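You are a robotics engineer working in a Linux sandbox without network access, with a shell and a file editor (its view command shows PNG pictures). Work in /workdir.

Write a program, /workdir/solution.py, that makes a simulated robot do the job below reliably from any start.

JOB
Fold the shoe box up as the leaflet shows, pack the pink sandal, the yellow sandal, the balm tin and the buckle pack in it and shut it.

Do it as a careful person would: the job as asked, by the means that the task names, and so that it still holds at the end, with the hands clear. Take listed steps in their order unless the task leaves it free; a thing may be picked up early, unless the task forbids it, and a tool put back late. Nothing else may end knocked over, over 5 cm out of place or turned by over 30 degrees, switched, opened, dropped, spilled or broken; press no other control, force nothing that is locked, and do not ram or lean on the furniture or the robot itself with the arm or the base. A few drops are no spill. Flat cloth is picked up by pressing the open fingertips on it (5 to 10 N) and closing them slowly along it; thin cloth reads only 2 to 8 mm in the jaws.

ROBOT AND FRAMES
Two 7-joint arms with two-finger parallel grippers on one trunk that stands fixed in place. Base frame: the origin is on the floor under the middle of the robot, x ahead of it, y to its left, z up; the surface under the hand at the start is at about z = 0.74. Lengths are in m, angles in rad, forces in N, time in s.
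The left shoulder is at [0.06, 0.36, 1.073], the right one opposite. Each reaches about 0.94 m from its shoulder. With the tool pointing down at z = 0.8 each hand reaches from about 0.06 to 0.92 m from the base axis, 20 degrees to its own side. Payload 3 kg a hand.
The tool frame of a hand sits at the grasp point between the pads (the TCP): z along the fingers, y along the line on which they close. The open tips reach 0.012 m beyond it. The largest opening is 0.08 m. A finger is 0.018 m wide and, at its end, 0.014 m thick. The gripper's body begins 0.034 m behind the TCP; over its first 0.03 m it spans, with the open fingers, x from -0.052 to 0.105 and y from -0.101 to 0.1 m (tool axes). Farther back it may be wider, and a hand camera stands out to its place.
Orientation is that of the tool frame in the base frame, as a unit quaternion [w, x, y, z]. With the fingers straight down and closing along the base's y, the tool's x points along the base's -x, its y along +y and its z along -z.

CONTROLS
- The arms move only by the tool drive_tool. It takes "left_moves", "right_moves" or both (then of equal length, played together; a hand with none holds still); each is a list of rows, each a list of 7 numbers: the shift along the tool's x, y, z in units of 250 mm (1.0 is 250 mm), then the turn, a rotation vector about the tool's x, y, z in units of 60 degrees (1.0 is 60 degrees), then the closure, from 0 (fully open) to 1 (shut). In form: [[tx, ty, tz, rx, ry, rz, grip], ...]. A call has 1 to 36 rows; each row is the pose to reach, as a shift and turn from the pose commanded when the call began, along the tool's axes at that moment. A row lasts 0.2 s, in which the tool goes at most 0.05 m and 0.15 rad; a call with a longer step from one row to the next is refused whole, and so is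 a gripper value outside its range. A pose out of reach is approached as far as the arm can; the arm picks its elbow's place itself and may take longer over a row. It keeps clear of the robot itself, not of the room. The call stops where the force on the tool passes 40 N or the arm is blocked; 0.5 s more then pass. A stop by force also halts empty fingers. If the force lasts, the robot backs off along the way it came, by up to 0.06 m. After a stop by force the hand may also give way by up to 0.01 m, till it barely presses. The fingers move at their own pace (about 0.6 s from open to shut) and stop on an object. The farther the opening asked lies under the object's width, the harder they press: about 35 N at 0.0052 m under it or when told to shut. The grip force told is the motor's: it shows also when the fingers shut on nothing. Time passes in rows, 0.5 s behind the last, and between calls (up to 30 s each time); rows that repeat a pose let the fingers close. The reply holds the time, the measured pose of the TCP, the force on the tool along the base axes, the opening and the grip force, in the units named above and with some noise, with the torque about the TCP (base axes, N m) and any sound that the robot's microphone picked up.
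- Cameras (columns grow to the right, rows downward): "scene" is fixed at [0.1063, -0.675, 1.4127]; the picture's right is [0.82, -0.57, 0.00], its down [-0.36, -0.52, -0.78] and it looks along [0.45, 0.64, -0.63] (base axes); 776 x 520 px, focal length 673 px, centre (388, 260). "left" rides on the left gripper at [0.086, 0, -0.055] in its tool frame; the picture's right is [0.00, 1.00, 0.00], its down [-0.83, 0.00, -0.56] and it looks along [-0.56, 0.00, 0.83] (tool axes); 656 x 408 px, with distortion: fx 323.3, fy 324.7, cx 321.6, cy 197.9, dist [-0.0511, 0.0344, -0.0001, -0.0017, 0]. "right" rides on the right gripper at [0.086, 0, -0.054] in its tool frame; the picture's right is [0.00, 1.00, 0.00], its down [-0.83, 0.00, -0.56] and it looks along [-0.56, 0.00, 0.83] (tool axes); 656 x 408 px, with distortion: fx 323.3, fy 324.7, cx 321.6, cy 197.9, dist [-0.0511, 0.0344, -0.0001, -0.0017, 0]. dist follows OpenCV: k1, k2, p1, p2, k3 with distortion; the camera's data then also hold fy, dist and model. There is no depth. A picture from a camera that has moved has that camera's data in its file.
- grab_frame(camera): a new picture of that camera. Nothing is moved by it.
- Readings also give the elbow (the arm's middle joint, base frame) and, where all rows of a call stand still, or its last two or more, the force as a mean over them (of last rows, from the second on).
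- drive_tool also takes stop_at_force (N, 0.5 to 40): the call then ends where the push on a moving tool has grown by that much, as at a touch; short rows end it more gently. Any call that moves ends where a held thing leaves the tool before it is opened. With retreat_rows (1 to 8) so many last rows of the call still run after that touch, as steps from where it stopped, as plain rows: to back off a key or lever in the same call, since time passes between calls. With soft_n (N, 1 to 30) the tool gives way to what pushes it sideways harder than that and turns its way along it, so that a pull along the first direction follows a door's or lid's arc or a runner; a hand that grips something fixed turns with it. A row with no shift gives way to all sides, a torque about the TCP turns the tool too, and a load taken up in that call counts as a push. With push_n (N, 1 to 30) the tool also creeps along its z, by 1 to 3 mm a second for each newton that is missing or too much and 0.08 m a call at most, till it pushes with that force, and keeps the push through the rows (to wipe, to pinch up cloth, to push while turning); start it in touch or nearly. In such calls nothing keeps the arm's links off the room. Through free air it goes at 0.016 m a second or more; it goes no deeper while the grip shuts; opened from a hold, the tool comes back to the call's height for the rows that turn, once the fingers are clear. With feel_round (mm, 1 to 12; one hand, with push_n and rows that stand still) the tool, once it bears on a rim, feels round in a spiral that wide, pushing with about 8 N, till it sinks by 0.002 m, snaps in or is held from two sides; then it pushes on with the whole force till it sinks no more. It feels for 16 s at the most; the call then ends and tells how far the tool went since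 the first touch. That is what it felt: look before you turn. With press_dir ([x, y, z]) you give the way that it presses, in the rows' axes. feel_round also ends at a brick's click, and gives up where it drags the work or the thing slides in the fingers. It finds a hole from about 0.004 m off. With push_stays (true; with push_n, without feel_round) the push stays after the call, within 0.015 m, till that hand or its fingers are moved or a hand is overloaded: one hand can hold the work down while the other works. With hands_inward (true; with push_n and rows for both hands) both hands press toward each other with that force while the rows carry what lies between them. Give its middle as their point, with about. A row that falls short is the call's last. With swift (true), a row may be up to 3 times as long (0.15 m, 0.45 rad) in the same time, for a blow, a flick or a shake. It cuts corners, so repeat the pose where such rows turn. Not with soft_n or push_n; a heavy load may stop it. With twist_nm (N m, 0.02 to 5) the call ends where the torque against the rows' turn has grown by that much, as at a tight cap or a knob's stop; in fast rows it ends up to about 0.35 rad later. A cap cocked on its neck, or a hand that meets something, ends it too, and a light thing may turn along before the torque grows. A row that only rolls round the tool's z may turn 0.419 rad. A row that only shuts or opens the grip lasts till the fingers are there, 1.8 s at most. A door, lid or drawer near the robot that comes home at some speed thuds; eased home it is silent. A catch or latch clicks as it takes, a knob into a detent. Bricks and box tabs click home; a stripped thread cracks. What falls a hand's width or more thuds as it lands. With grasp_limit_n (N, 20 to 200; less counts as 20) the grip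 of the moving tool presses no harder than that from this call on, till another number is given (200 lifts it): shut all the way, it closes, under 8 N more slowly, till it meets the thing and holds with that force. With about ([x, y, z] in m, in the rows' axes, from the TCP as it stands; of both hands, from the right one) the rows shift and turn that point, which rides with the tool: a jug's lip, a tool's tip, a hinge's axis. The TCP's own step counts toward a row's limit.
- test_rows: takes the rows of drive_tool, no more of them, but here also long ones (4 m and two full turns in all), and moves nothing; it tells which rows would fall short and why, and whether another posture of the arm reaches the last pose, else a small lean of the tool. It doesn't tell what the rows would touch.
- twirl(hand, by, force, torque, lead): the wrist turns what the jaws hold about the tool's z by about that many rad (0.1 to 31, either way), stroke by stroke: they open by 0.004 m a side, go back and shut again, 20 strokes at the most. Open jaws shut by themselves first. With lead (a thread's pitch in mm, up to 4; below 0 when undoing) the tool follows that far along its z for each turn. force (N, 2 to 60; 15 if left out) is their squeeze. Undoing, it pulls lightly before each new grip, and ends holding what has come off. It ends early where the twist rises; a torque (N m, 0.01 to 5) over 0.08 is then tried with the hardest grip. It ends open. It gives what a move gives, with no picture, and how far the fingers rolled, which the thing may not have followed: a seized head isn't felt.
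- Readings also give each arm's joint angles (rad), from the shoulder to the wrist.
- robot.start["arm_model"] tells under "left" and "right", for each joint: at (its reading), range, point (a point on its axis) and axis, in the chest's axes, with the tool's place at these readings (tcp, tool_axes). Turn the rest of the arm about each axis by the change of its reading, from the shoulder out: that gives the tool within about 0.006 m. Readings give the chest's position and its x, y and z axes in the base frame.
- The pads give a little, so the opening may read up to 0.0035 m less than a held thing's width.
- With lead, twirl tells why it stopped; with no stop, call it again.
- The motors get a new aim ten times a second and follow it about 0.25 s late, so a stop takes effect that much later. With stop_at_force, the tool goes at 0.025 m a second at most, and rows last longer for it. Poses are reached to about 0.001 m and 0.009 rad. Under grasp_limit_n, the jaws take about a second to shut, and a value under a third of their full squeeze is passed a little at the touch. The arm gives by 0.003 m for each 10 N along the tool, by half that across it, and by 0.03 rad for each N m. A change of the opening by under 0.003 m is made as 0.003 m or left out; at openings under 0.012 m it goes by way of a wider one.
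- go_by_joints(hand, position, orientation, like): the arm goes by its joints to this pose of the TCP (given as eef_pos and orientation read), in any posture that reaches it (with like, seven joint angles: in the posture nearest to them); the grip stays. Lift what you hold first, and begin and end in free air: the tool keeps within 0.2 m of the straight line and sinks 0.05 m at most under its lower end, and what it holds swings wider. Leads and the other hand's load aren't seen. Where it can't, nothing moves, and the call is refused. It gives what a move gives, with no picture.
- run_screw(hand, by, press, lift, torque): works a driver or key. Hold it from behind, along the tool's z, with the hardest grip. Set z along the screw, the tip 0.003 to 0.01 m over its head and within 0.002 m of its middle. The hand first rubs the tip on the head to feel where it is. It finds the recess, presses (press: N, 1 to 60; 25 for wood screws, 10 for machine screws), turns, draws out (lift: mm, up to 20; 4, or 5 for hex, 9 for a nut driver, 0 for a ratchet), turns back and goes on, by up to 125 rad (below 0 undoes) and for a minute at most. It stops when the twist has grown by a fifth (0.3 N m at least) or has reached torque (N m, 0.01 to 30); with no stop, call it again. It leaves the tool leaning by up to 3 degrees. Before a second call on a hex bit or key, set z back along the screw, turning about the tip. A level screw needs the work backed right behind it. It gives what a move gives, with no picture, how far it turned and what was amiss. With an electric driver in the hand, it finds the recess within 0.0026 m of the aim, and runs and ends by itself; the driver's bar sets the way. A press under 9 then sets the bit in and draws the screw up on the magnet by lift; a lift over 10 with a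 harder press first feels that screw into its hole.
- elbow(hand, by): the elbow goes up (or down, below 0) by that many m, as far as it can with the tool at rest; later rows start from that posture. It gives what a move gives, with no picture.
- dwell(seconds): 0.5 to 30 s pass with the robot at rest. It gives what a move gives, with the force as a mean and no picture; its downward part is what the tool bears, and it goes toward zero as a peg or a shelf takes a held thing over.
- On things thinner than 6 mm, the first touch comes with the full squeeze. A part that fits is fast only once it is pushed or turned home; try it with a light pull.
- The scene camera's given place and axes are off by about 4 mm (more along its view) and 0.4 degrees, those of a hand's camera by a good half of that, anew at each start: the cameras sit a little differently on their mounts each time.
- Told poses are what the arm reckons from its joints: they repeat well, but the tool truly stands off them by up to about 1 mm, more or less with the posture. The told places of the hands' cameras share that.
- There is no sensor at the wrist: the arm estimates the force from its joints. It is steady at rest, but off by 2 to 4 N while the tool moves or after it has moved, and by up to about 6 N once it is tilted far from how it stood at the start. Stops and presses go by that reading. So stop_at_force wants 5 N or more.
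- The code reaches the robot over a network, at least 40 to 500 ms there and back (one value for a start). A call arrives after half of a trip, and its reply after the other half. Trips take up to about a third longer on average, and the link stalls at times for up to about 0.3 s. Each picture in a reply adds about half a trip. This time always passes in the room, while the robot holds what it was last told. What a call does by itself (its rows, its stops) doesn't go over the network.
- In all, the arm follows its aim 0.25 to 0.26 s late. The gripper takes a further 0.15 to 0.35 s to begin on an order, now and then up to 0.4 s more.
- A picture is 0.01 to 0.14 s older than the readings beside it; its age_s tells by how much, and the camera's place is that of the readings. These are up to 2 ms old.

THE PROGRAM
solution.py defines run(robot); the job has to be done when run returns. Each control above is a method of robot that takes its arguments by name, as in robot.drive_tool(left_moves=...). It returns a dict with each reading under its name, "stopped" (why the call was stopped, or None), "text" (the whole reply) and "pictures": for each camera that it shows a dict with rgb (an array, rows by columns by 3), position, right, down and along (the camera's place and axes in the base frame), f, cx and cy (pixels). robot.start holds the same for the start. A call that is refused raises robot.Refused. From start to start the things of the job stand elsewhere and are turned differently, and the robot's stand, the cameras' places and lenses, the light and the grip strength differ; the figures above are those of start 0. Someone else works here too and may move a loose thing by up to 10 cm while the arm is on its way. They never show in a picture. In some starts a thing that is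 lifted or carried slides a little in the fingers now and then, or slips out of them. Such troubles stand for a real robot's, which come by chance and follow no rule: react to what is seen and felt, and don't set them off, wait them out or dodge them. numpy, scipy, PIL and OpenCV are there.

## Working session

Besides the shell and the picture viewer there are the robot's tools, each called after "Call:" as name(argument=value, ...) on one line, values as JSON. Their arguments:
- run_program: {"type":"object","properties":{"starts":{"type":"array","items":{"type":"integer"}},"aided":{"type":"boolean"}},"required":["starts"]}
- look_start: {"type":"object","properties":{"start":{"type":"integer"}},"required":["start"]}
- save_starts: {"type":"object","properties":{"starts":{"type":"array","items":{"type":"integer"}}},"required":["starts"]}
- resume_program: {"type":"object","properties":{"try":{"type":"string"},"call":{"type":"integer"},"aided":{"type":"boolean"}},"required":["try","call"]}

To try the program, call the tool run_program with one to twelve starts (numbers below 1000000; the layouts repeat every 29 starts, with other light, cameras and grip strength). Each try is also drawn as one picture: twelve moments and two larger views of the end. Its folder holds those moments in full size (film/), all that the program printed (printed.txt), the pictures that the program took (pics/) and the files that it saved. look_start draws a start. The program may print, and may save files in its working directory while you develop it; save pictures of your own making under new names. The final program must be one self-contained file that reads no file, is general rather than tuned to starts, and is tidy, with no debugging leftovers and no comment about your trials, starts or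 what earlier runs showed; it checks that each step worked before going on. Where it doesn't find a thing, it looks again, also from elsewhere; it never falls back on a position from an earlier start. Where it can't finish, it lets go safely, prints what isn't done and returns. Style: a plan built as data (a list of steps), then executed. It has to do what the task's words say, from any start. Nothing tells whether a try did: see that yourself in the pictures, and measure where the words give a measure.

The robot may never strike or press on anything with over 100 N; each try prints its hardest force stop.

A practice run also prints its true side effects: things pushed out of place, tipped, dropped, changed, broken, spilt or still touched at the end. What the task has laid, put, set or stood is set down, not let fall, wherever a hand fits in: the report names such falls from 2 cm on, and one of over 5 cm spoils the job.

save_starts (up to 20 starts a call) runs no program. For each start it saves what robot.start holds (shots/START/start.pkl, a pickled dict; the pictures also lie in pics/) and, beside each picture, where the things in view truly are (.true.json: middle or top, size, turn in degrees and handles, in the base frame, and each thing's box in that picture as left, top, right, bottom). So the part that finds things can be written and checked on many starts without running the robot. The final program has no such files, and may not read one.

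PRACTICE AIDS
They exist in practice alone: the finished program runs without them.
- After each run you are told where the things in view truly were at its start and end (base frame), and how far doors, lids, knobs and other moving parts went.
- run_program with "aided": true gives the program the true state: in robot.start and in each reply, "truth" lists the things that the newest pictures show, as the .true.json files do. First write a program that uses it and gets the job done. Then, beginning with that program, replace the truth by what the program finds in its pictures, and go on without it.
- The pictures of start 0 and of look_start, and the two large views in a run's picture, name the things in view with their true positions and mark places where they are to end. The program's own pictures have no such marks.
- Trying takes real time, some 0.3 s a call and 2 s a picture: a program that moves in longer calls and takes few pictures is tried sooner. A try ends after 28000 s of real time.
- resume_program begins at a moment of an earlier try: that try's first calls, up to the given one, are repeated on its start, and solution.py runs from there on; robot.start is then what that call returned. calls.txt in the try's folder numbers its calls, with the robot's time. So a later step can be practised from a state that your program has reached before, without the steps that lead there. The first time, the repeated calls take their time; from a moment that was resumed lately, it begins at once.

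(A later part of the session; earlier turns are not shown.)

```bash
cd /workdir; cat src/a_head.py src/e_arms.py src/f_job.py
```

```text
"""Folds the shoe box from its flat blank, packs four things in it and shuts it.

Lengths are in mm and angles in degrees.  The room frame is the robot's base frame with its origin raised to the
table top.  The box frame has its origin under the middle of the box's floor, u pointing away from the robot and
v toward the front wall, which lies to the robot's left.
"""
from dataclasses import dataclass, replace

import cv2
import numpy as np
from scipy.optimize import least_squares
from scipy.spatial.transform import Rotation

TABLE_HEIGHT = 740.0
HANDS = ('left', 'right')


class Trouble(Exception):
    """A step did not work."""


def vec(*values):
    return np.array(values, float)


def sin(degrees):
    return np.sin(np.radians(degrees))


def cos(degrees):
    return np.cos(np.radians(degrees))


def wrap(degrees, period=360):
    return (degrees + period / 2) % period - period / 2


def turn_about(axis, degrees):
    return cv2.Rodrigues(np.asarray(axis, float) * np.radians(degrees))[0]


X, Y, Z = np.eye(3)


def rx(degrees):
    return turn_about(X, degrees)


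def ry(degrees):
    return turn_about(Y, degrees)


def rz(degrees):
    return turn_about(Z, degrees)


def placed(pose, points):
    """Takes points (2D or 3D) from the frame that stands at pose = (x, y, yaw) into the room."""
    points = np.asarray(points, float)
    size = points.shape[-1]
    return points @ rz(pose[2])[:size, :size].T + vec(pose[0], pose[1], 0)[:size]


def seen_from(pose, points):
    """The inverse of placed."""
    points = np.asarray(points, float)
    size = points.shape[-1]
    return (points - vec(pose[0], pose[1], 0)[:size]) @ rz(pose[2])[:size, :size]


def rectangle(x0, x1, y0, y1):
    return vec((x0, y0), (x1, y0), (x1, y1), (x0, y1))


def descend(cost, start, steps, halvings):
    """Pattern search; returns the best values and their cost."""
    best, steps = np.array(start, float), np.array(steps, float)
    lowest = cost(best)
    for _ in range(halvings):
        improved = True
        while improved:
            improved = False
            for step in np.vstack([np.diag(steps), -np.diag(steps)]):
                value = cost(best + step)
                if value < lowest:
                    best, lowest, improved = best + step, value, True
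        steps /= 2
    return best, lowest


# ---------------------------------------------------------------------------------------------------- the arms

DOWN = np.diag([-1.0, 1.0, -1.0])                           # fingers down, closing along v, camera toward the robot
ACROSS = {'left': rz(-90) @ DOWN, 'right': rz(90) @ DOWN}   # fingers down, closing along u, camera on its own side
WIDE = 80.0             # the jaws' largest opening
TIP = 12.0              # from the grasp point to the finger's end
FINGER = 14.0           # a finger's thickness
HALF_FINGER = 9.0       # half a finger's width
ORIGIN = vec(0, 0, 0)


@dataclass(frozen=True)
class Pose:
    """A hand's grasp point, its turn and its opening."""
    place: np.ndarray
    turn: np.ndarray
    gap: float = WIDE

    @classmethod
    def with_point(cls, point, at, turn, gap):
        """The pose that puts a point of the hand (tool axes) at a place."""
        return cls(at - turn @ point, turn, gap)

    def shifted(self, x=0, y=0, z=0):
        return replace(self, place=self.place + (x, y, z))

    def at_height(self, z):
        return self.shifted(z=z - self.place[2])

    def opened(self, gap):
        return replace(self, gap=gap)

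    def within(self, frame):
        """This pose, given in the frame (x, y, yaw), as a pose in the room."""
        return Pose(placed(frame, self.place), rz(frame[2]) @ self.turn, self.gap)

    def turn_to(self, other):
        return Rotation.from_matrix(self.turn.T @ other.turn).as_rotvec(degrees=True)

    def toward(self, other, share):
        return Pose(self.place + share * (other.place - self.place), self.turn @ turn_about(self.turn_to(other), share),
                    self.gap + share * (other.gap - self.gap))


class Arms:
    """Drives the hands along lists of poses and keeps the last readings."""

    def __init__(self, robot):
        self.robot, self.reply, self.heard = robot, robot.start, ''
        self.aim = {hand: self.measured(hand) for hand in HANDS}

    def measured(self, hand):
        w, x, y, z = self.reply[f'{hand}_orientation']
        return Pose(np.array(self.reply[f'{hand}_eef_pos']) * 1000 - TABLE_HEIGHT * Z,
                    Rotation.from_quat([x, y, z, w]).as_matrix(), self.reply[f'{hand}_finger_gap'] * 1000)

    def force(self, hand):
        return np.array(self.reply[f'{hand}_force'])

    def call(self, control, **arguments):
        try:
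            self.reply = getattr(self.robot, control)(**arguments)
        except self.robot.Refused as refusal:
            raise Trouble(f'the robot refused a move: {refusal}') from refusal
        self.heard += ''.join(line for line in self.reply['text'].splitlines() if line.startswith('heard'))

    def wait(self, seconds):
        self.call('dwell', seconds=seconds)

    def rows_of(self, paths, step):
        """Cuts the paths, which are played together, into steps that fit in a row."""
        rows, last = [], {hand: self.aim[hand] for hand in paths}
        for k in range(max(map(len, paths.values()))):
            goal = {hand: path[min(k, len(path) - 1)] for hand, path in paths.items()}
            count = 1 + int(max(max(np.linalg.norm(goal[hand].place - last[hand].place) / step,
                                    np.linalg.norm(last[hand].turn_to(goal[hand])) / 7.5) for hand in paths) - 1e-6)
            rows += [{hand: last[hand].toward(goal[hand], (i + 1) / count) for hand in paths} for i in range(count)]
            last = goal
        return rows

    def attempt(self, paths, step=40, **options):
        """Drives along the paths; returns why the arms fell short of their end, or None."""
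        rows = self.rows_of(paths, step)
        for first in range(0, len(rows), 36):
            batch = rows[first:first + 36]
            moves = {f'{hand}_moves': [[*map(float, self.aim[hand].turn.T @ (row[hand].place - self.aim[hand].place) / 250),
                                        *map(float, self.aim[hand].turn_to(row[hand]) / 60),
                                        float(np.clip(1 - row[hand].gap / WIDE, 0, 1))] for row in batch] for hand in paths}
            self.call('drive_tool', **moves, **options)
            failure = self.reply['stopped'] or ('a pose is out of reach' if 'out of reach' in self.reply['text'] else None)
            for hand in paths:
                self.aim[hand] = batch[-1][hand]
                if failure:
                    self.aim[hand] = self.measured(hand).opened(self.aim[hand].gap)
                elif 'push_n' in options:
                    self.aim[hand] = replace(self.aim[hand], place=self.measured(hand).place)
            if failure:
                return failure
        return None

    def drive(self, paths, step=40, **options):
        failure = self.attempt(paths, step, **options)
        if failure:
            raise Trouble(failure)

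    def settle(self, hands):
        """In free air a hand stands where it is told to, which shows how far a press has shifted its aim."""
        for hand in hands:
            aim, measured = self.aim[hand], self.measured(hand)
            if np.linalg.norm(aim.place - measured.place) > 1.2:
                self.aim[hand] = replace(self.aim[hand], place=measured.place)
            if np.linalg.norm(aim.turn_to(measured)) > 0.7:
                self.aim[hand] = replace(self.aim[hand], turn=measured.turn)

    def lift(self, hands, height):
        low = [hand for hand in hands if self.aim[hand].place[2] < height - 5]
        if low:
            self.attempt({hand: [self.aim[hand].at_height(height)] for hand in low})
            self.settle(low)

    def travel(self, goals, height=110):
        """Takes hands to their goals through free air, at no less than this height."""
        self.lift(goals, height)
        paths = {}
        for hand, goal in goals.items():
            over = goal.at_height(max(goal.place[2], height))
            halfway = self.aim[hand].toward(over, 0.5)
            if np.linalg.norm(self.aim[hand].turn_to(over)) > 120:
                halfway = replace(halfway, turn=rz((wrist_yaw(hand, self.aim[hand]) + wrist_yaw(hand, over)) / 2) @ DOWN)
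            paths[hand] = [halfway, over, goal]
        self.drive(paths)
        self.settle(goals)


WRIST_MIDDLE = {'left': -60, 'right': 60}


def wrist_yaw(hand, pose):
    """The hand's turn about the vertical from DOWN, counted the way that its wrist can turn."""
    yaw = np.degrees(np.arctan2(-pose.turn[0, 1], pose.turn[1, 1]))
    return WRIST_MIDDLE[hand] + wrap(yaw - WRIST_MIDDLE[hand])


# ---------------------------------------------------------------------------------------------------- the job's state

LOOKOUT = {'left': Pose(vec(0, 160, 150), ACROSS['left']), 'right': Pose(vec(0, -280, 150), ACROSS['right'])}
SURVEY_ROUNDS = [[(410, 260, 390, 25), (500, 300, 340, 0)], [(450, 150, 420, 15), (560, 380, 380, 10)]]
LIKE_ENOUGH = 0.62


def check(condition, complaint):
    if not condition:
        raise Trouble(complaint)


@dataclass(frozen=True)
class Hold:
    """How one hand keeps the blank in place while the other folds: by pressing on it or by gripping its front wall."""
    hand: str
    pose: Pose
    grips: bool = False


ON_FLOOR = Hold('right', Pose(vec(0, -46, 18), rx(14) @ ACROSS['right'], 70))
BETWEEN_SIDES = Hold('right', Pose(vec(0, -62, 18), rx(20) @ DOWN, 0))
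ON_LID = Hold('right', Pose(vec(0, -195, 18), rx(8) @ ACROSS['right'], 70))
ON_LID_ROOT = Hold('left', Pose(vec(0, -152, 18), rx(-12) @ ACROSS['left'], 70))
ON_INNER_WALL = Hold('left', Pose(vec(0, 165, 18), rx(-8) @ ACROSS['left'], 70))
BY_FRONT_WALL = Hold('left', Pose(vec(0, 78, 30), DOWN, 40), grips=True)


class Job:
    """The robot and all that it knows of the scene."""

    def __init__(self, robot):
        self.robot, self.arms = robot, Arms(robot)
        self.cameras = {hand: Camera(np.zeros(6)) for hand in HANDS}
        self.box = self.table = self.work_pose = None
        self.things = {}        # the pose of each thing that lies on the table
        self.packed = []
        self.carried = None     # the hand that holds a thing
        self.surveys = 0

    def view(self, hand):
        return View(self.cameras[hand], self.robot.grab_frame(camera=hand)['pictures'][hand])

    def angle(self, name):
        return self.box.angles[name]

    def safe_height(self):
        """The height at which the fingers pass over the whole box."""
        return max(110, max(polygon[:, 2].max() for polygon in self.box.polygons()) + 40) if self.box else 300

    def attempt(self, hand, path, **options):
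        return self.arms.attempt({hand: [pose.within(self.box.pose) for pose in path]}, **options)

    def go(self, hand, path, **options):
        """Drives a hand along poses given in the box frame."""
        self.arms.drive({hand: [pose.within(self.box.pose) for pose in path]}, **options)

    def travel(self, **goals):
        height = self.safe_height()
        self.arms.travel({hand: goal.within(self.box.pose) for hand, goal in goals.items()}, height)

    def lookout(self, hand):
        return LOOKOUT[hand].at_height(max(LOOKOUT[hand].place[2], self.safe_height()))

    def survey_views(self):
        """Pictures of the whole table from high up, from other places at each call."""
        views = []
        for x, y, z, lean in SURVEY_ROUNDS[self.surveys % len(SURVEY_ROUNDS)]:
            self.arms.travel({hand: Pose(vec(x, side * y, z), ry(lean) @ DOWN) for hand, side in zip(HANDS, (1, -1))}, 340)
            views += [self.view(hand) for hand in HANDS]
        self.surveys += 1
        return views

    def find_things(self, views, names):
        """Notes where the views show the named things; returns the names of those not seen."""
        missing = []
        for name in names:
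            pose, likeness = max((spot(SHAPES[name], view, ROOM) for view in views), key=lambda found: found[1])
            if likeness > LIKE_ENOUGH:
                self.things[name] = pose
            else:
                missing.append(name)
        return missing

    def look(self, hands, **expected):
        """Brings the box's pose and angles up to date; the creases just worked on come with the angles expected."""
        expected = {name.replace('_', ' '): angle for name, angle in expected.items()}
        views = [self.view(hand) for hand in hands]
        box, met, mismatch = track_box(views, Box(self.box.pose, self.box.angles | expected), list(expected), self.table.leaflet_x)
        check(len(met) > 40 and mismatch < 0.2, 'the box is not seen as it should be')
        self.box = box
        return views

    def look_from_lookout(self, hand, **expected):
        self.travel(**{hand: self.lookout(hand)})
        return self.look([hand], **expected)

    def hold(self, hold):
        """Sends the other hand to its lookout, looks, and takes hold of the blank."""
        worker, = set(HANDS) - {hold.hand}
        self.travel(**{worker: self.lookout(worker), hold.hand: hold.pose.at_height(self.safe_height())})
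        self.look([worker])
        if hold.grips:
            self.go(hold.hand, [hold.pose.shifted(z=50), hold.pose, hold.pose.opened(0)])
            check(5 < self.arms.measured(hold.hand).gap < 14, 'the front wall is not in the jaws')
        else:
            self.go(hold.hand, [hold.pose.shifted(z=z) for z in (72, 17, 4, 1, 0)])
            self.go(hold.hand, [hold.pose] * 6, push_n=22, push_stays=True)

    def let_go(self, hold):
        if hold.grips:
            self.go(hold.hand, [hold.pose.opened(30)] * 3)
        self.arms.lift([hold.hand], 110)

    def withdraw(self):
        """Sets down what is carried, opens the jaws and takes both hands straight up and aside."""
        arms = self.arms
        if self.carried:
            arms.attempt({self.carried: [arms.aim[self.carried].at_height(TIP)]}, stop_at_force=6)
            self.carried = None
        for hand in HANDS:
            gap = arms.measured(hand).gap
            if gap > 2 and arms.aim[hand].gap < gap - 2:
                arms.attempt({hand: [arms.aim[hand].opened(min(WIDE, gap + 12))] * 3})
            arms.lift([hand], self.safe_height())
        if self.box:
            self.travel(**{hand: self.lookout(hand) for hand in HANDS})


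# ---------------------------------------------------------------------------------------------------- getting ready

def survey(job):
    """Finds the blank, the things and the free part of the table, and calibrates the hand cameras on the blank."""
    views = job.survey_views()
    job.box = find_blank(views)
    check(job.box, 'the blank is not in sight')
    job.arms.travel({hand: LOOKOUT[hand].at_height(190).within(job.box.pose) for hand in HANDS}, 190)
    close = [job.view(hand) for hand in HANDS]
    job.box, _ = fit_edges(views + close, job.box, cameras=list(job.cameras.values()))
    check(all(len(fit_edges([view], job.box)[1]) > 150 for view in close), 'the blank has moved between the pictures')
    missing = job.find_things(views, SHAPES)
    check(not missing, f'not found: {", ".join(missing)}')
    footprints = [SHAPES[name].footprint(pose) for name, pose in job.things.items()]
    job.table = Table(views, job.box.polygons() + footprints)
    job.work_pose = job.table.work_pose(footprints)


def drag_path(start, goal):
    """Poses of the blank on its way; it keeps away from the leaflet while it turns."""
    turn = wrap(goal[2] - start[2])
    count = int(np.hypot(*(goal - start)[:2]) / 8 + abs(turn) / 2) + 3
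    return [start + share * vec(*(goal - start)[:2], turn) - 0.7 * abs(turn) * sin(180 * share) * X
            for share in np.linspace(0, 1, count)]


def is_square(job):
    error = job.box.pose - job.work_pose
    return (np.hypot(*error[:2]) < 20 and abs(wrap(error[2])) < 3
            and job.table.margin(job.box.pose) > min(3, job.table.margin(job.work_pose) - 3))


def square_up(job):
    """Slides the blank under the fingertips to where both hands can get at all its edges."""
    press = Pose(vec(0, -40, 18), DOWN)
    for _ in range(5):
        if is_square(job):
            return
        clear_the_way(job)
        job.travel(left=press.at_height(110), right=LOOKOUT['right'].shifted(y=-60))
        job.look(['right'])
        job.go('left', [press.shifted(z=z) for z in (72, 17, 4, 1, 0)])
        job.go('left', [press] * 5, push_n=16)
        height = job.arms.aim['left'].place[2]
        job.arms.drive({'left': [press.at_height(height).within(pose) for pose in drag_path(job.box.pose, job.work_pose)]}, push_n=16)
        job.box.pose = job.work_pose.copy()
        job.travel(**LOOKOUT)
        job.look(HANDS)
    check(is_square(job), 'the blank does not slide into place')
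```

```bash
cd /workdir; cat src/g_fold.py src/h_lid.py
```

```text
# ---------------------------------------------------------------------------------------------------- folding

@dataclass(frozen=True)
class Fold:
    """A panel as the folding hand meets it: the pad of the outer finger works on its free edge.

    Places are given as (r, z): outward from the crease and up from the table."""
    name: str
    hand: str
    turn: np.ndarray
    length: float           # from the crease to the free edge
    along: float            # where along the crease the finger works
    hold: Hold
    table_z: float = 0.0    # the table's height as felt by this finger

    @property
    def outward(self):
        return PANELS[self.name].outward

    @property
    def pad_end(self):
        return vec(0, np.sign(self.outward @ self.turn[:, 1]) * WIDE / 2, TIP)

    def pad(self, r, z, tilt=2.5):
        """The pad's end at (r, z); the tilt keeps the other finger off the card."""
        axis = np.cross(Z, self.outward)
        at = self.outward * (PANELS[self.name].crease + r) + np.abs(axis) * self.along + (z + self.table_z) * Z
        return Pose.with_point(self.pad_end, at, turn_about(axis, tilt) @ self.turn, WIDE)

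    def pinning(self, r, z):
        """As pad, but with the other finger kept just over the card, so that only this panel can rise."""
        return self.pad(r, z, min(2.5, np.degrees(np.arcsin((4 - z) / (WIDE if z < 4 else WIDE + FINGER)))))

    def underside(self, distance, angle):
        return distance * cos(angle) + HALF_CARD * sin(angle), HALF_CARD + distance * sin(angle) - HALF_CARD * cos(angle)

    def arc(self, start, end, overlap, squeeze=0, tilt=lambda angle: 3, pace=8):
        """Takes the panel from one angle to another, the pad reaching beyond its edge by overlap."""
        poses = []
        for angle in np.linspace(start, end, int(abs(end - start) / pace) + 2):
            lean = tilt(angle)
            if angle < 90 - lean:
                r, z = self.underside(self.length, angle)
                r -= overlap * sin(lean) + squeeze * np.clip((60 - angle) / 40, 0, 1)
                poses.append(self.pad(r, max(z - overlap, 0), lean))
            else:
                poses.append(self.pad(*self.underside(self.length - overlap, angle), lean))
        return poses

    def under_edge(self):
        """Slides the pad in along the table to an edge that stands a little off it."""
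        return [self.pad(self.length + r, z) for r, z in ((6, 70), (6, 15), (6, 5), (6, 2), (4, 0.5), (2, 0), (0, 0), (-2, 0), (-4, 0))]


FOLDS = {fold.name: fold for fold in (
    Fold('near side', 'left', ACROSS['left'], 49.7, 52, ON_FLOOR),
    Fold('far side', 'left', ACROSS['left'], 49.7, 52, ON_FLOOR),
    Fold('front wall', 'left', DOWN, 103.5, 0, BETWEEN_SIDES),
    Fold('near wing', 'right', ACROSS['right'], 42, -248, ON_LID_ROOT),
    Fold('far wing', 'right', ACROSS['right'], 42, -248, ON_LID_ROOT),
    Fold('flap', 'right', DOWN, 41.3, 0, BY_FRONT_WALL))}


def lift_edge(job, fold, angle, depth, push, pad=Fold.pad):
    """Presses the pad against the edge of a flat panel, so that friction lifts it, and lets it down again.

    The crease keeps a little of the bend, enough for the pad to get under the edge afterwards.  Returns the fold
    with the table's height as it was felt."""
    length, hand = fold.length, fold.hand
    job.travel(**{hand: fold.pad(length + 6, 70)})
    job.go(hand, [fold.pad(length + 6, z) for z in (15, 6, 3, 2, 1, 0, -1, -2, -2)])
    felt = job.arms.measured(hand)
    fold = replace(fold, table_z=float(np.clip((felt.place + felt.turn @ fold.pad_end)[2], -2, 2)))
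    job.go(hand, [fold.pad(length + r, -0.8 - 1.2 * np.clip(-1.3 * r / depth, 0, 1)) for r in (5, *range(3, -depth - 1, -1))])
    for _ in range(2):
        lacking = push - job.arms.force(hand) @ rz(job.box.pose[2]) @ fold.outward
        if lacking > 1:
            depth += np.clip(lacking / 1.2, 1.5, 4)
            job.go(hand, [fold.pad(length - depth, -2)], step=1)
    count = int(length * sin(angle) / 8) + 1
    job.go(hand, [pad(fold, length * cos(a) - depth - 2 * min(1, a / 8), length * sin(a))
                  for a in np.r_[0.4, 1:count + 0.1] / count * angle])
    job.go(hand, [pad(fold, length * cos(a) - 0.8 * depth, length * sin(a)) for a in np.linspace(angle, 4, 5)[1:]]
           + [pad(fold, length + r, length * sin(4)) for r in (-depth / 3, 7)])
    return fold


def prise(job, name):
    """Gets a flat panel off the table and bends it far enough to stay well open."""
    fold = FOLDS[name]
    if job.angle(name) > 15:
        return
    take_hold(job, fold.hold)
    fold = lift_edge(job, fold, 24, 9, 12, Fold.pinning if name == 'flap' else Fold.pad)
    job.look_from_lookout(fold.hand, **{name: 5})
    job.travel(**{fold.hand: fold.pad(fold.length + 6, 70)})
    if name == 'flap':
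        edges = [(angle, *fold.underside(fold.length, angle)) for angle in range(12, 61, 6)]
        bend = [fold.pinning(r + max(z - 11, 0) * 7 / 94 - 7 * np.clip((70 - angle) / 40, 0, 1), max(z - 7, 0)) for angle, r, z in edges]
        away = [fold.pinning(35, 29), fold.pinning(48, 20)]
    else:
        bend = fold.arc(12, 60, 7, squeeze=6)
        away = [fold.pad(fold.length - 2, 0.75 * fold.length), fold.pad(fold.length + 3, 70)]
    job.go(fold.hand, fold.under_edge() + bend + away)
    job.look_from_lookout(fold.hand, **{name: 22})
    job.let_go(fold.hold)
    check(job.angle(name) > 15, f'the {name} stays flat')


def swing(job, fold, angle, seconds, overlap=11):
    """Folds a panel that stands off the table over to an angle and keeps it there while its crease yields."""
    start = max(job.angle(fold.name), 15)
    r, z = fold.underside(fold.length, min(start, 75))
    job.travel(**{fold.hand: fold.pad(r + 8, 70)})
    job.attempt(fold.hand, [fold.pad(r + 8, max(z - overlap, 3))] + fold.arc(min(start, 75), angle, overlap))
    job.arms.wait(seconds)
    job.go(fold.hand, fold.arc(angle, 75, overlap, pace=15) + [fold.pad(22, 70)])


def crease_side(job, name):
    """Folds a side far over, so that it springs back to about upright."""
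    take_hold(job, ON_LID)
    swing(job, replace(FOLDS[name], along=0), 166, 10)
    ears = {name.replace('side', ear): -20 for ear in ('front ear', 'back ear')}
    job.look_from_lookout('left', **{name: 88}, **ears)
    check(job.angle(name) > 78, f'the {name} does not stand')


def fold_ear(job, name):
    """Sweeps an ear round into the box with the edge of a finger, and well beyond square."""
    side = name.split()[0] + ' side'
    end, way = PANELS[side].outward[0], PANELS[name].outward[1]
    hand, hold, arm, angle, seconds = ('left', ON_LID, 46, 135, 5) if way > 0 else ('right', ON_INNER_WALL, 42, 150, 8)
    take_hold(job, hold)
    crease = 106.5 + 32 / np.tan(np.radians(job.angle(side)))

    def finger(a, clear=0):
        reach, other_face = (arm, 0) if a <= 90 else (arm - FINGER, FINGER)
        u = crease - reach * sin(a) + (HALF_CARD + clear) * cos(a) - other_face
        v = 78.5 + reach * cos(a) + (HALF_CARD + clear) * sin(a) + HALF_FINGER
        return Pose(vec(end * (u - WIDE / 2), way * v, 24 + TIP), ACROSS[hand])

    start = min(-35, job.angle(name) - 5)
    job.travel(**{hand: finger(start, 12).shifted(z=60)})
    job.go(hand, [finger(start, 12)] + [finger(a) for a in np.linspace(start, angle, 15)])
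    job.arms.wait(seconds)
    job.go(hand, [finger(a) for a in np.linspace(angle, 50, 6)] + [finger(50).shifted(z=60)])
    job.look_from_lookout(hand, **{name: 85})
    check(job.angle(name) > 70, f'the {name} does not stay in')


def right_sides(job):
    """Folding the ears has let the sides sag; the inner wall only goes in between upright sides."""
    take_hold(job, ON_INNER_WALL)
    for name in ('far side', 'near side'):
        swing(job, Fold(name, 'right', ACROSS['right'], 49.7, 0, ON_INNER_WALL), 97, 2)
        job.look_from_lookout('right', **{name: 90})
    check(min(job.angle('far side'), job.angle('near side')) > 86.5, 'a side leans outward')


def raise_front(job):
    """Stands the front wall up, together with the wall top and the inner wall that hang on it."""
    fold = FOLDS['front wall']
    take_hold(job, fold.hold)
    fold = lift_edge(job, fold, 15, 7, 0)
    job.look_from_lookout('left', front_wall=1)
    job.travel(left=fold.pad(fold.length + 6, 70))
    job.go('left', fold.under_edge() + fold.arc(5, 88, 8, squeeze=4, tilt=lambda a: np.clip(a / 2 - 2, 3, 33), pace=3.5))
    job.go('left', [fold.pad(40, 85, 33), fold.pad(75, 65, 25), fold.pad(100, 65, 20), fold.pad(110, 120, 3)])
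    job.look_from_lookout('left', front_wall=40)
    check(job.angle('front wall') > 25, 'the front wall stays flat')


def roll_front(job):
    """Rolls the inner wall over the ears and pinches the double wall until its tabs click into the slots."""
    fold, gap = FOLDS['front wall'], 40
    take_hold(job, ON_LID)

    def standing(angle):
        r, z = fold.underside(fold.length, angle)
        return Pose(vec(0, 81.5 + r + FINGER + gap / 2, z), DOWN, gap)

    def rolling(angle):
        reach, other_face = (32 + FINGER, FINGER) if angle <= 90 else (32, 0)
        v = 81.5 - 6.8 * sin(angle / 2) - reach * sin(angle) + HALF_CARD * cos(angle)
        z = 50.5 + 6.8 * cos(angle / 2) + reach * cos(angle) + HALF_CARD * sin(angle)
        return Pose(vec(0, v + other_face + gap / 2, z + TIP), DOWN, gap)

    job.travel(left=standing(30).shifted(y=5, z=50))
    job.go('left', [standing(30).shifted(y=5)] + [standing(angle) for angle in range(30, 91, 5)])
    job.arms.heard = ''
    job.go('left', [rolling(angle) for angle in range(10, 131, 10)], step=5)
    for v, opening in ((65, gap), (73, 24), (76, 0)):
        job.go('left', [Pose(vec(0, v, 20), DOWN, opening)] * 2, step=4)
    for lean in (4, 8, 12, 16, 8, 0):
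        outer_pad = vec(0, job.arms.measured('left').gap / 2, TIP)
        job.go('left', [Pose.with_point(outer_pad, vec(0, 83, 8), rx(-lean) @ DOWN, 0)] * 2, step=4)
    job.go('left', [Pose(vec(0, 78, z), DOWN, opening) for z, opening in ((20, 0), (20, 30), (20, 30), (110, 30))])
    job.box.angles |= {'wall top': 90, 'inner wall': 90}
    job.look_from_lookout('left', front_wall=90)
    check('click' in job.arms.heard and job.angle('front wall') > 83, 'the tabs have not clicked home')


def crease_wing(job, name):
    take_hold(job, ON_LID_ROOT)
    swing(job, FOLDS[name], 168, 10, overlap=10)
    job.look_from_lookout('right', **{name: 98})
    check(job.angle(name) > 87, f'the {name} does not stand')


def crease_flap(job):
    """Folds the flap only to square: it has to spring against the front wall to keep the lid shut."""
    take_hold(job, BY_FRONT_WALL)
    swing(job, FOLDS['flap'], 98, 2, overlap=10)
    job.look_from_lookout('right', flap=49)
    job.let_go(BY_FRONT_WALL)
    check(job.angle('flap') > 35, 'the flap does not stand')


def take_hold(job, hold):
    square_up(job)
    job.hold(hold)


# ---------------------------------------------------------------------------------------------------- the lid

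LID = 153.0
WALL = 49.2


def lid_point(wall, lid, distance=LID, outside=0):
    """A point of the lid, by its distance from the lid's crease, with the back wall and the lid at these angles."""
    slope = wall + lid
    return vec(0, -81.5 - WALL * cos(wall) - distance * cos(slope) - outside * sin(slope),
               HALF_CARD + WALL * sin(wall) + distance * sin(slope) - outside * cos(slope))


def raise_lid(job):
    """Lifts the lid by its flap, then pushes it on from behind, which creases the back wall and the lid."""
    take_hold(job, BY_FRONT_WALL)

    def on_flap(wall, lid, gap, distance=32):
        lean = np.interp(wall + lid, [0, 36, 66], [-6, -4, 18])
        return Pose(lid_point(wall, lid) + distance * vec(0, sin(lean), cos(lean)), rx(-lean) @ DOWN, gap)

    def behind(slope):
        lid = np.interp(slope, [10, 105, 120], [0, 15, 30])
        lean = np.interp(slope, [20, 60], [42, 32])
        if slope < 90 - lean:
            at = lid_point(slope - lid, lid, LID + HALF_CARD, HALF_CARD) - 15 * vec(0, -sin(lean), cos(lean))
        else:
            at = lid_point(slope - lid, lid, LID - 15, HALF_CARD)
        return Pose.with_point(vec(-HALF_FINGER, 0, TIP), at, rx(lean) @ ACROSS['right'], 70)

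    if job.angle('back wall') < 15:
        job.travel(right=on_flap(0, 0, 70, 80))
        job.go('right', [on_flap(0, 0, gap) for gap in (70, 0, 0)])
        check(job.arms.measured('right').gap > 1, 'the flap is not in the jaws')
        job.go('right', [on_flap(wall, wall / 10, 0) for wall in range(4, 61, 4)])
        job.arms.wait(3)
        job.go('right', [on_flap(wall, 1, 0) for wall in (50, 40, 30)] + [on_flap(30, 1, 50)] * 2 + [on_flap(30, 1, 50, 90)])
        job.box.angles['back wall'] = 25
    job.travel(right=behind(20).shifted(y=-50, z=90))
    job.go('right', [behind(20).shifted(y=-20)] + [behind(slope) for slope in range(20, 121, 5)])
    job.arms.wait(8)
    job.go('right', [behind(slope) for slope in range(110, 39, -10)] + [behind(40).shifted(y=-50, z=30)])
    job.box.angles |= {'back wall': 44, 'lid': 13}
    job.let_go(BY_FRONT_WALL)
    job.look_from_lookout('left', back_wall=44, lid=13)
    check(job.angle('back wall') > 25, 'the back wall stays flat')


def on_lid(slope, sink=0):
    """The right hand's front finger pushing the lid; at the last its rear finger stands behind the back wall."""
    gap = 60
    if slope >= 135:
        rest = 180 - slope
        lean = rest + np.degrees(np.arcsin((8.7 * cos(rest) + 2 * sin(rest) + HALF_CARD - sink) / gap))
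        return Pose.with_point(vec(0, -gap / 2, TIP), vec(0, -83.5, 42), rx(lean) @ DOWN, gap)
    wall = np.interp(slope, [50, 110, 125], [42, 85, 90])
    distance = np.interp(slope, [55, 90, 120, 135], [135, 110, 80, 55]) + FINGER
    return Pose.with_point(vec(0, gap / 2 + FINGER, TIP), lid_point(wall, slope - wall, distance, HALF_CARD), rx(50) @ DOWN, gap)


def in_front(v, z, lean):
    """The left hand, leaning back from the box, with the edge of its fingertips at (v, z)."""
    return Pose.with_point(vec(-HALF_FINGER, 0, TIP), vec(0, v, z), rx(-lean) @ ACROSS['left'], 60)


def on_flap(rest, bend, distance, lean):
    """The left fingertips on the flap, bent by so much, of a lid that has the rest of its angle yet to go."""
    slant = bend - rest
    return in_front(-81.5 + LID * cos(rest) + distance * cos(slant) + HALF_CARD * sin(slant),
                    WALL + HALF_CARD + LID * sin(rest) - distance * sin(slant) + HALF_CARD * cos(slant), lean)


def shut_lid(job):
    """The right hand folds the lid over while the left backs the box, then tucks the flap in behind the front wall."""
    job.travel(**{hand: job.lookout(hand) for hand in HANDS})
    job.look(['left'])
    start = min(50, job.angle('back wall') + job.angle('lid') - 5)
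    job.travel(left=in_front(100, 80, 25), right=on_lid(start).shifted(y=-60, z=30))
    job.go('left', [in_front(95, 35, 25), in_front(84, 35, 25)])
    job.go('right', [on_lid(start).shifted(y=-15)] + [on_lid(slope) for slope in np.linspace(start, 135, 18)])
    job.go('left', [in_front(140, 35, 25), in_front(140, 140, 35)])
    job.go('right', [on_lid(slope) for slope in range(140, 153, 4)])
    job.go('left', [on_flap(29, bend, 31, 35) for bend in (20, 40, 60, 70, 80, 90, 100, 110)], step=8)
    rests = (26, 23, 20, 18, 16, 14, 12)
    paths = {'left': [on_flap(rest + 1, 125 - rest / 2, min(31, 1.5 * rest - 0.5), 6 + rest) for rest in rests],
             'right': [on_lid(180 - rest) for rest in rests]}
    job.arms.drive({hand: [pose.within(job.box.pose) for pose in path] for hand, path in paths.items()}, step=8)
    job.go('left', [in_front(80, 68, 18), in_front(140, 100, 18)], step=10)
    job.go('right', [on_lid(slope) for slope in (171, 174, 177, 180)] + [on_lid(180, sink=4)] * 2)
    job.arms.wait(3)
    job.go('right', [on_lid(180).shifted(y=-5, z=5), on_lid(180).shifted(y=-10, z=60)])
    job.box.angles |= {'back wall': 90, 'lid': 90, 'flap': 85}
    job.travel(**LOOKOUT)
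    job.look(HANDS, lid=90, back_wall=90)
    check(job.angle('back wall') + job.angle('lid') > 174, 'the lid has sprung open')
```

```bash
cd /workdir; cat src/i_pack.py src/j_plan.py src/z_dev.py build.py
```

```text
# ---------------------------------------------------------------------------------------------------- moving the things

GRIP_HEIGHT = 20.0
GRIP_FORCE = 20
FINGERS = [rectangle(-11, 11, 17, 60), rectangle(-11, 11, -60, -17)]
HAND_OUTLINE = vec((32, 100), (-32, 100), (32, -100), (-32, -100), (52, 0), (-105, 22), (-105, -22), (32, 50), (32, -50))


def hand_for(pose):
    return 'left' if pose[1] > 0 else 'right'


def grip_pose(x, y, yaw, gap):
    return Pose(vec(x, y, GRIP_HEIGHT), rz(yaw) @ DOWN, gap)


def room_for_hand(job, name, hand, x, y, yaw):
    """The least room that the hand has round it when it grips at (x, y) with this yaw; below zero if it can't."""
    if abs(wrap(yaw - WRIST_MIDDLE[hand])) > 125:
        return -100
    others = [SHAPES[other].footprint(pose) for other, pose in job.things.items() if other != name]
    crowded = any(overlap(placed((x, y, yaw), finger), others) for finger in FINGERS)
    return ROOM.read(job.table.room, placed((x, y, yaw), HAND_OUTLINE)).min().clip(max=30) - 35 * crowded


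def locate(job, name):
    """Looks at a thing from close above; if it is not where it was, looks all over the table."""
    shape = SHAPES[name]
    for search in (False, True, True):
        if search and job.find_things(job.survey_views(), [name]):
            continue
        pose = job.things[name]
        hand = hand_for(pose)
        over = pose[:2] - SHOULDER[hand]
        over = SHOULDER[hand] + over * min(1, (REACH - 60) / np.linalg.norm(over))
        job.arms.travel({hand: Pose(vec(min(over[0], job.table.leaflet_x - 20), over[1], 200), DOWN)}, job.safe_height())
        pose, likeness = spot(shape, job.view(hand), Chart.around(pose, 190, 2))
        if likeness > LIKE_ENOUGH:
            job.things[name] = pose
            return hand
    raise Trouble(f'the {name} is not found')


def pick(job, name):
    """Takes a thing up from the table; returns the hand and the thing's yaw less the hand's."""
    shape, arms = SHAPES[name], job.arms
    hand = locate(job, name)
    for _ in range(4):
        x, y, yaw = job.things[name]
        spacing = {'balm tin': 15, 'buckle pack': 90}.get(name, 180)
        twist = max(range(0, 360, spacing), key=lambda twist: room_for_hand(job, name, hand, x, y, yaw - twist)
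                    - 0.05 * abs(wrap(yaw - twist - WRIST_MIDDLE[hand] / 2)) - 5 * (spacing == 90 and twist % 180 > 0))
        arms.travel({hand: grip_pose(x, y, yaw - twist, WIDE).at_height(120)})
        pose, likeness = spot(shape, job.view(hand), Chart.around((x, y), 190, 2))
        check(likeness > LIKE_ENOUGH - 0.1, f'the {name} is no longer under the hand')
        job.things[name] = pose = vec(*pose[:2], yaw + wrap(pose[2] - yaw, 360 if spacing == 180 else 180) * (spacing > 15))
        if np.hypot(*(pose[:2] - (x, y))) < 12 and abs(pose[2] - yaw) < 15:
            break
    width = shape.size[twist % 180 == 0]
    grip = grip_pose(*placed(pose, (0, -2 if spacing == 180 else 0)), pose[2] - twist, min(WIDE, width + 20))
    arms.drive({hand: [grip.shifted(z=50), grip.shifted(z=10), grip]}, step=20)
    arms.drive({hand: [grip.opened(0)]}, grasp_limit_n=GRIP_FORCE)
    check(width - 20 < arms.measured(hand).gap < width + 4, f'the {name} is not in the jaws')
    job.carried = hand
    return hand, twist


def carry(job, name, hand, path):
    failure = job.arms.attempt({hand: [pose.opened(0) for pose in path]}, step=25)
    if job.arms.measured(hand).gap < 12:
        job.carried = None
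        raise Trouble(f'the {name} has slipped out of the jaws')
    check(not failure, failure)


def set_down(job, name, hand, goal, height):
    """Carries the thing at this height to over the goal, lowers it till it stands and lets go."""
    arms = job.arms
    start = arms.aim[hand].at_height(height)
    yaws = np.linspace(wrist_yaw(hand, start), wrist_yaw(hand, goal), 4)
    way = [replace(start.toward(goal.at_height(height), k / 3), turn=rz(yaw) @ DOWN) for k, yaw in enumerate(yaws)]
    carry(job, name, hand, way + [goal.shifted(z=18)])
    arms.attempt({hand: [goal.shifted(z=-1.5).opened(0)]}, step=4, stop_at_force=7)
    gap = arms.measured(hand).gap + 10
    job.carried = None
    arms.drive({hand: [arms.aim[hand].opened(gap)] * 3 + [arms.aim[hand].opened(gap).at_height(110)]}, grasp_limit_n=200)
    arms.settle([hand])


def swept_zone(job):
    outline = cv2.convexHull(np.float32(np.vstack([panel.outline for panel in PANELS.values()]) * 1.04))[:, 0]
    return work_zone(job.work_pose) + [placed(pose, outline) for pose in drag_path(job.box.pose, job.work_pose)]


def parking_place(job, name, hand, twist):
    """The nearest pose of a thing that is out of the way and leaves room for the hand."""
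    shape, pose = SHAPES[name], job.things[name]
    others = [SHAPES[other].footprint(other_pose) for other, other_pose in job.things.items() if other != name]
    room = np.minimum(job.table.inland - 22, ROOM.distance(ROOM.paint(swept_zone(job) + others)) - 12)
    rim = np.vstack([np.linspace(a, b, 5) for a, b in zip(shape.footprint(ORIGIN), np.roll(shape.footprint(ORIGIN), 1, 0))])
    places = [(x, y) for x in range(260, 800, 12) for y in np.sign(SHOULDER[hand][1]) * np.arange(100, 480, 12)
              if 260 < np.hypot(*((x, y) - SHOULDER[hand])) < REACH - 40]
    candidates = [vec(*place, yaw + twist) for place in places for yaw in (pose[2] - twist, 0, 1.5 * WRIST_MIDDLE[hand])]
    for goal in sorted(candidates, key=lambda goal: np.hypot(*(goal - pose)[:2]) + 0.3 * abs(wrap(goal[2] - pose[2]))):
        if ROOM.read(room, placed(goal, rim)).min() > 0 and room_for_hand(job, name, hand, *goal[:2], goal[2] - twist) > 10:
            return goal
    raise Trouble(f'there is no free place for the {name}')


def clear_the_way(job):
    """Sets aside each thing that lies where the blank or the hands have to go."""
    for name in SHAPES:
        if name in job.things and overlap(SHAPES[name].footprint(job.things[name]), swept_zone(job)):
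            hand, twist = pick(job, name)
            goal = parking_place(job, name, hand, twist)
            set_down(job, name, hand, grip_pose(*goal[:2], goal[2] - twist, 0), GRIP_HEIGHT + 45)
            job.things[name] = goal
            locate(job, name)


def pack(job, name, u, v):
    """Puts a thing in the box at (u, v), the jaws closing along u."""
    job.look_from_lookout('left')
    hand, _ = pick(job, name)
    if hand == 'right':
        job.travel(left=job.lookout('left').shifted(y=110))
    goal = Pose(vec(u, v, GRIP_HEIGHT + 2 * HALF_CARD), ACROSS[hand], 0).within(job.box.pose)
    set_down(job, name, hand, goal, job.safe_height() + 15 if hand == 'right' else 105)
    job.travel(**{hand: job.lookout(hand)})
    del job.things[name]
    job.packed.append(name)


def part_sandals(job):
    """Opens the jaws between the sandals, which makes room for the small things."""
    job.look_from_lookout('left')
    between = Pose(vec(0, -5, TIP + 6), ACROSS['left'], 0)
    job.travel(left=between.at_height(100))
    job.go('left', [between.shifted(z=20), between], step=20)
    job.go('left', [between.opened(gap) for gap in (*range(10, 68, 6), 68, 68, 68, 40, 40, 40)] + [between.opened(40).at_height(110)])


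# ---------------------------------------------------------------------------------------------------- the plan

PLAN = [
    ('find the blank and the things', survey),
    ('make room for folding', clear_the_way),
    ('square the blank up', square_up),
    ('prise up the near side', prise, 'near side'),
    ('prise up the far side', prise, 'far side'),
    ('stand the far side up', crease_side, 'far side'),
    ('stand the near side up', crease_side, 'near side'),
    ('fold the near front ear in', fold_ear, 'near front ear'),
    ('fold the far front ear in', fold_ear, 'far front ear'),
    ('fold the near back ear in', fold_ear, 'near back ear'),
    ('fold the far back ear in', fold_ear, 'far back ear'),
    ('set the sides upright', right_sides),
    ('stand the front wall up', raise_front),
    ('roll the inner wall in and lock its tabs', roll_front),
    ('prise up the near wing', prise, 'near wing'),
    ('fold the near wing', crease_wing, 'near wing'),
    ('prise up the far wing', prise, 'far wing'),
    ('fold the far wing', crease_wing, 'far wing'),
    ('prise up the flap', prise, 'flap'),
    ('fold the flap', crease_flap),
    ('raise the back wall and the lid', raise_lid),
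    ('pack the pink sandal', pack, 'pink sandal', 50, -5),
    ('pack the yellow sandal', pack, 'yellow sandal', -50, -5),
    ('make room between the sandals', part_sandals),
    ('pack the balm tin', pack, 'balm tin', 0, -35),
    ('pack the buckle pack', pack, 'buckle pack', 0, 26),
    ('shut the lid', shut_lid),
]
TRIES = 4


def carry_out(job, title, action, *arguments):
    """Runs a step, again after each trouble; tells whether it worked in the end."""
    for _ in range(TRIES):
        try:
            action(job, *arguments)
            return True
        except Trouble as trouble:
            print(f'{title}: {trouble}')
        try:
            job.withdraw()
        except Trouble as trouble:
            print(f'taking the hands away: {trouble}')
    return False


def run(robot):
    job = Job(robot)
    for number, step in enumerate(PLAN):
        if not carry_out(job, *step):
            print('Not done: ' + '; '.join(title for title, *_ in PLAN[number:]))
            return
    print('The box is folded, packed and shut.')


# ======== dev only
import pickle, time, base64, zlib, sys, traceback
np.set_printoptions(suppress=True, precision=1, linewidth=200)
SHORT = {'far side': 'ls', 'near side': 'rs'}
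def tname(n): return 'shoe box ' + n.replace('far', 'left').replace('near', 'right').replace('wing', 'lid wing').replace('flap', 'lid flap')
def short(n): return ''.join(w[0] for w in n.split()) if ' ' in n else n[:3]
class Spy:
    def __init__(s, robot, n): s.r = robot; s.n = n; s.start = robot.start; s.Refused = robot.Refused; s.shots = []; s.T = {}; s.fresh = {}; s.job = None; s.log = open('log.txt', 'w'); s.clock = 0
    def __getattr__(s, name):
        def f(**kw):
            r = getattr(s.r, name)(**kw); s.n += 1
            if name == 'grab_frame':
                T = r.get('truth', []); T = T['things'] if isinstance(T, dict) else T
                for t in T: s.T[t['name']] = t; s.fresh[t['name']] = t
                p = dict(r['pictures'][kw['camera']]); p['rgb'] = cv2.imencode('.webp', p['rgb'], [cv2.IMWRITE_WEBP_QUALITY, 97])[1] if False else p['rgb']
                s.shots.append(dict(n=s.n, cam=kw['camera'], pic=p, truth=T)); s.log.write(f'{s.n} pic {len(s.shots) - 1} {kw["camera"]}\n')
            else:
                s.clock = r['clock']; fr = s.job.box.pose if s.job.box else ORIGIN; fn = sys._getframe(1)
                while fn.f_code.co_name in ('call', 'attempt', 'drive', 'go', 'travel', 'lift', 'wait', 'look_from_lookout', 'carry'): fn = fn.f_back
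                o = ''.join(f" | {h[0]} {seen_from(fr, np.array(r[h + '_eef_pos']) * 1000 - 740 * Z)} F{np.array(r[h + '_force']) @ rz(fr[2])} g{r[h + '_finger_gap'] * 1000:.1f}" for h in HANDS)
                s.log.write(f"{s.n} {r['clock']:.0f}s {fn.f_code.co_name}:{fn.f_lineno}{o}\n".replace('  ', ' ').replace('  ', ' ').replace('[ ', '['))
                for ln in r['text'].split('\n'):
                    if not ln.startswith(('left_', 'right_', 'chest', 'clock', 'stops so', 'truth')) and 'joints allow' not in ln and 'as much as was asked' not in ln and ln.strip():
                        s.log.write('   ! ' + ln[:300] + '\n')
                        if 'push' not in ln[:25] or 'stopped' in ln: say(f'   ! {s.n} {fn.f_code.co_name}:{fn.f_lineno} {ln[:150]}')
            return r
        return f
NOTES = []
def say(t): NOTES.append(t); SPY.log.write('# ' + t + '\n'); SPY.log.flush()
_look = Job.look
def look(job, hands, **expected):
    SPY.fresh = {}; before = Box(job.box.pose, job.box.angles); k = len(SPY.shots)
    LOOKS.append(dict(shots=list(range(k, k + len(hands))), pose=before.pose, angles=before.angles, expected=expected, leaflet=job.table.leaflet_x, cams={h: (c.mount, c.tint) for h, c in job.cameras.items()}))
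    r = _look(job, hands, **expected); b = job.box; t = SPY.fresh.get('shoe box'); o = ''
    if t: o = f"err {seen_from((*(np.array(t['centre'][:2]) * 1000), t['yaw'] - 180), b.pose[:2])} {wrap(b.pose[2] - t['yaw'] + 180):.1f}" + (f" TILT {t['tilt']}" if t['tilt'] else '')
    ex = [e.replace('_', ' ') for e in expected]
    for n, a in b.angles.items():
        tr = SPY.fresh.get(tname(n), {}).get('now')
        if n in ex or (tr is not None and abs(tr - a) > 4) or abs(a - before.angles[n]) > 4: o += f" {short(n)}={a:.0f}" + (f"({tr:.0f})" if tr is not None else '')
    say(f'   {SPY.n} look{k} d{seen_from(before.pose, b.pose[:2])} {b.pose[2] - before.pose[2]:.1f} {o}')
    return r
Job.look = look
LOOKS = []
def run(robot):
    global SPY, print
    SPY = Spy(robot, 0); job = SPY.job = Job(SPY); first = 0; states = {}; t0 = time.time(); print = lambda t: say('>> ' + t)
    if RESUME:
        st = pickle.loads(zlib.decompress(base64.b64decode(RESUME))); first = st['step']; SPY.n = st['n']
        job.box = Box(*st['box']); job.table = Table.__new__(Table); job.table.__dict__ = st['table']
        job.cameras = {h: Camera(*c) for h, c in st['cams'].items()}; job.arms.aim = {h: Pose(*a) for h, a in st['aim'].items()}; job.__dict__.update(st['rest'])
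    try:
        for number, step in list(enumerate(PLAN))[first:LAST + 1]:
            if job.table: states[number] = dict(step=number, n=SPY.n, box=(job.box.pose.copy(), dict(job.box.angles)), table=job.table.__dict__, cams={h: (c.mount, c.tint) for h, c in job.cameras.items()},
                aim={h: (a.place, a.turn, a.gap) for h, a in job.arms.aim.items()}, rest=pickle.loads(pickle.dumps({k: v for k, v in job.__dict__.items() if k not in ('robot', 'arms', 'cameras', 'box', 'table')})))
            say(f'{number} @{SPY.n} {SPY.clock:.0f}s {step[0]}')
            if not carry_out(job, *step): say('FAILED'); break
            if number == 0: say(f'   box {job.box.pose} work {job.work_pose} edge {job.table.edge:.0f} margin {job.table.margin(job.work_pose):.0f}')
        else: say('END')
        if AFTER: AFTER(job)
    except Exception: say(traceback.format_exc()[-900:])
    open('notes.txt', 'w').write('\n'.join(NOTES) + '\n')
    sys.stdout.write(f'{NOTES[-1]} in step {number}, {sum(n.startswith(">>") for n in NOTES)} troubles, {time.time() - t0:.0f}s real\n')
    pickle.dump(dict(states=states, looks=LOOKS), open('states.pkl', 'wb'))
    for s in SPY.shots: s['pic']['rgb'] = cv2.imencode('.jpg', s['pic']['rgb'], [cv2.IMWRITE_JPEG_QUALITY, 97, cv2.IMWRITE_JPEG_SAMPLING_FACTOR, cv2.IMWRITE_JPEG_SAMPLING_FACTOR_444])[1]
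    pickle.dump(SPY.shots, open('shots.pkl', 'wb'))
RESUME = None; LAST = 99; AFTER = None
#!/usr/bin/env python3
# build.py final | build.py [last=N] [from=RUN:STEP] [extra=file]
import sys, glob, pickle, base64, zlib
parts = sorted(glob.glob('/workdir/src/[a-y]_*.py')); s = ''.join(open(p).read() for p in parts)
if sys.argv[1:] != ['final']:
    s += open('/workdir/src/z_dev.py').read(); a = dict(x.split('=') for x in sys.argv[1:])
    if 'last' in a: s += f"LAST = {a['last']}\n"
    if 'extra' in a: s += open(a['extra']).read()
    if 'from' in a:
        run, step = a['from'].split(':'); d = glob.glob(f'/workdir/runs/{run}*')[0]; st = pickle.load(open(d + '/states.pkl', 'rb'))['states'][int(step)]
        s += f"RESUME = {base64.b64encode(zlib.compress(pickle.dumps(st)))!r}\n"; print('resume', d.split('/')[-1], 'call', st['n'])
open('/workdir/solution.py', 'w').write(s); compile(s, 'solution.py', 'exec')
```

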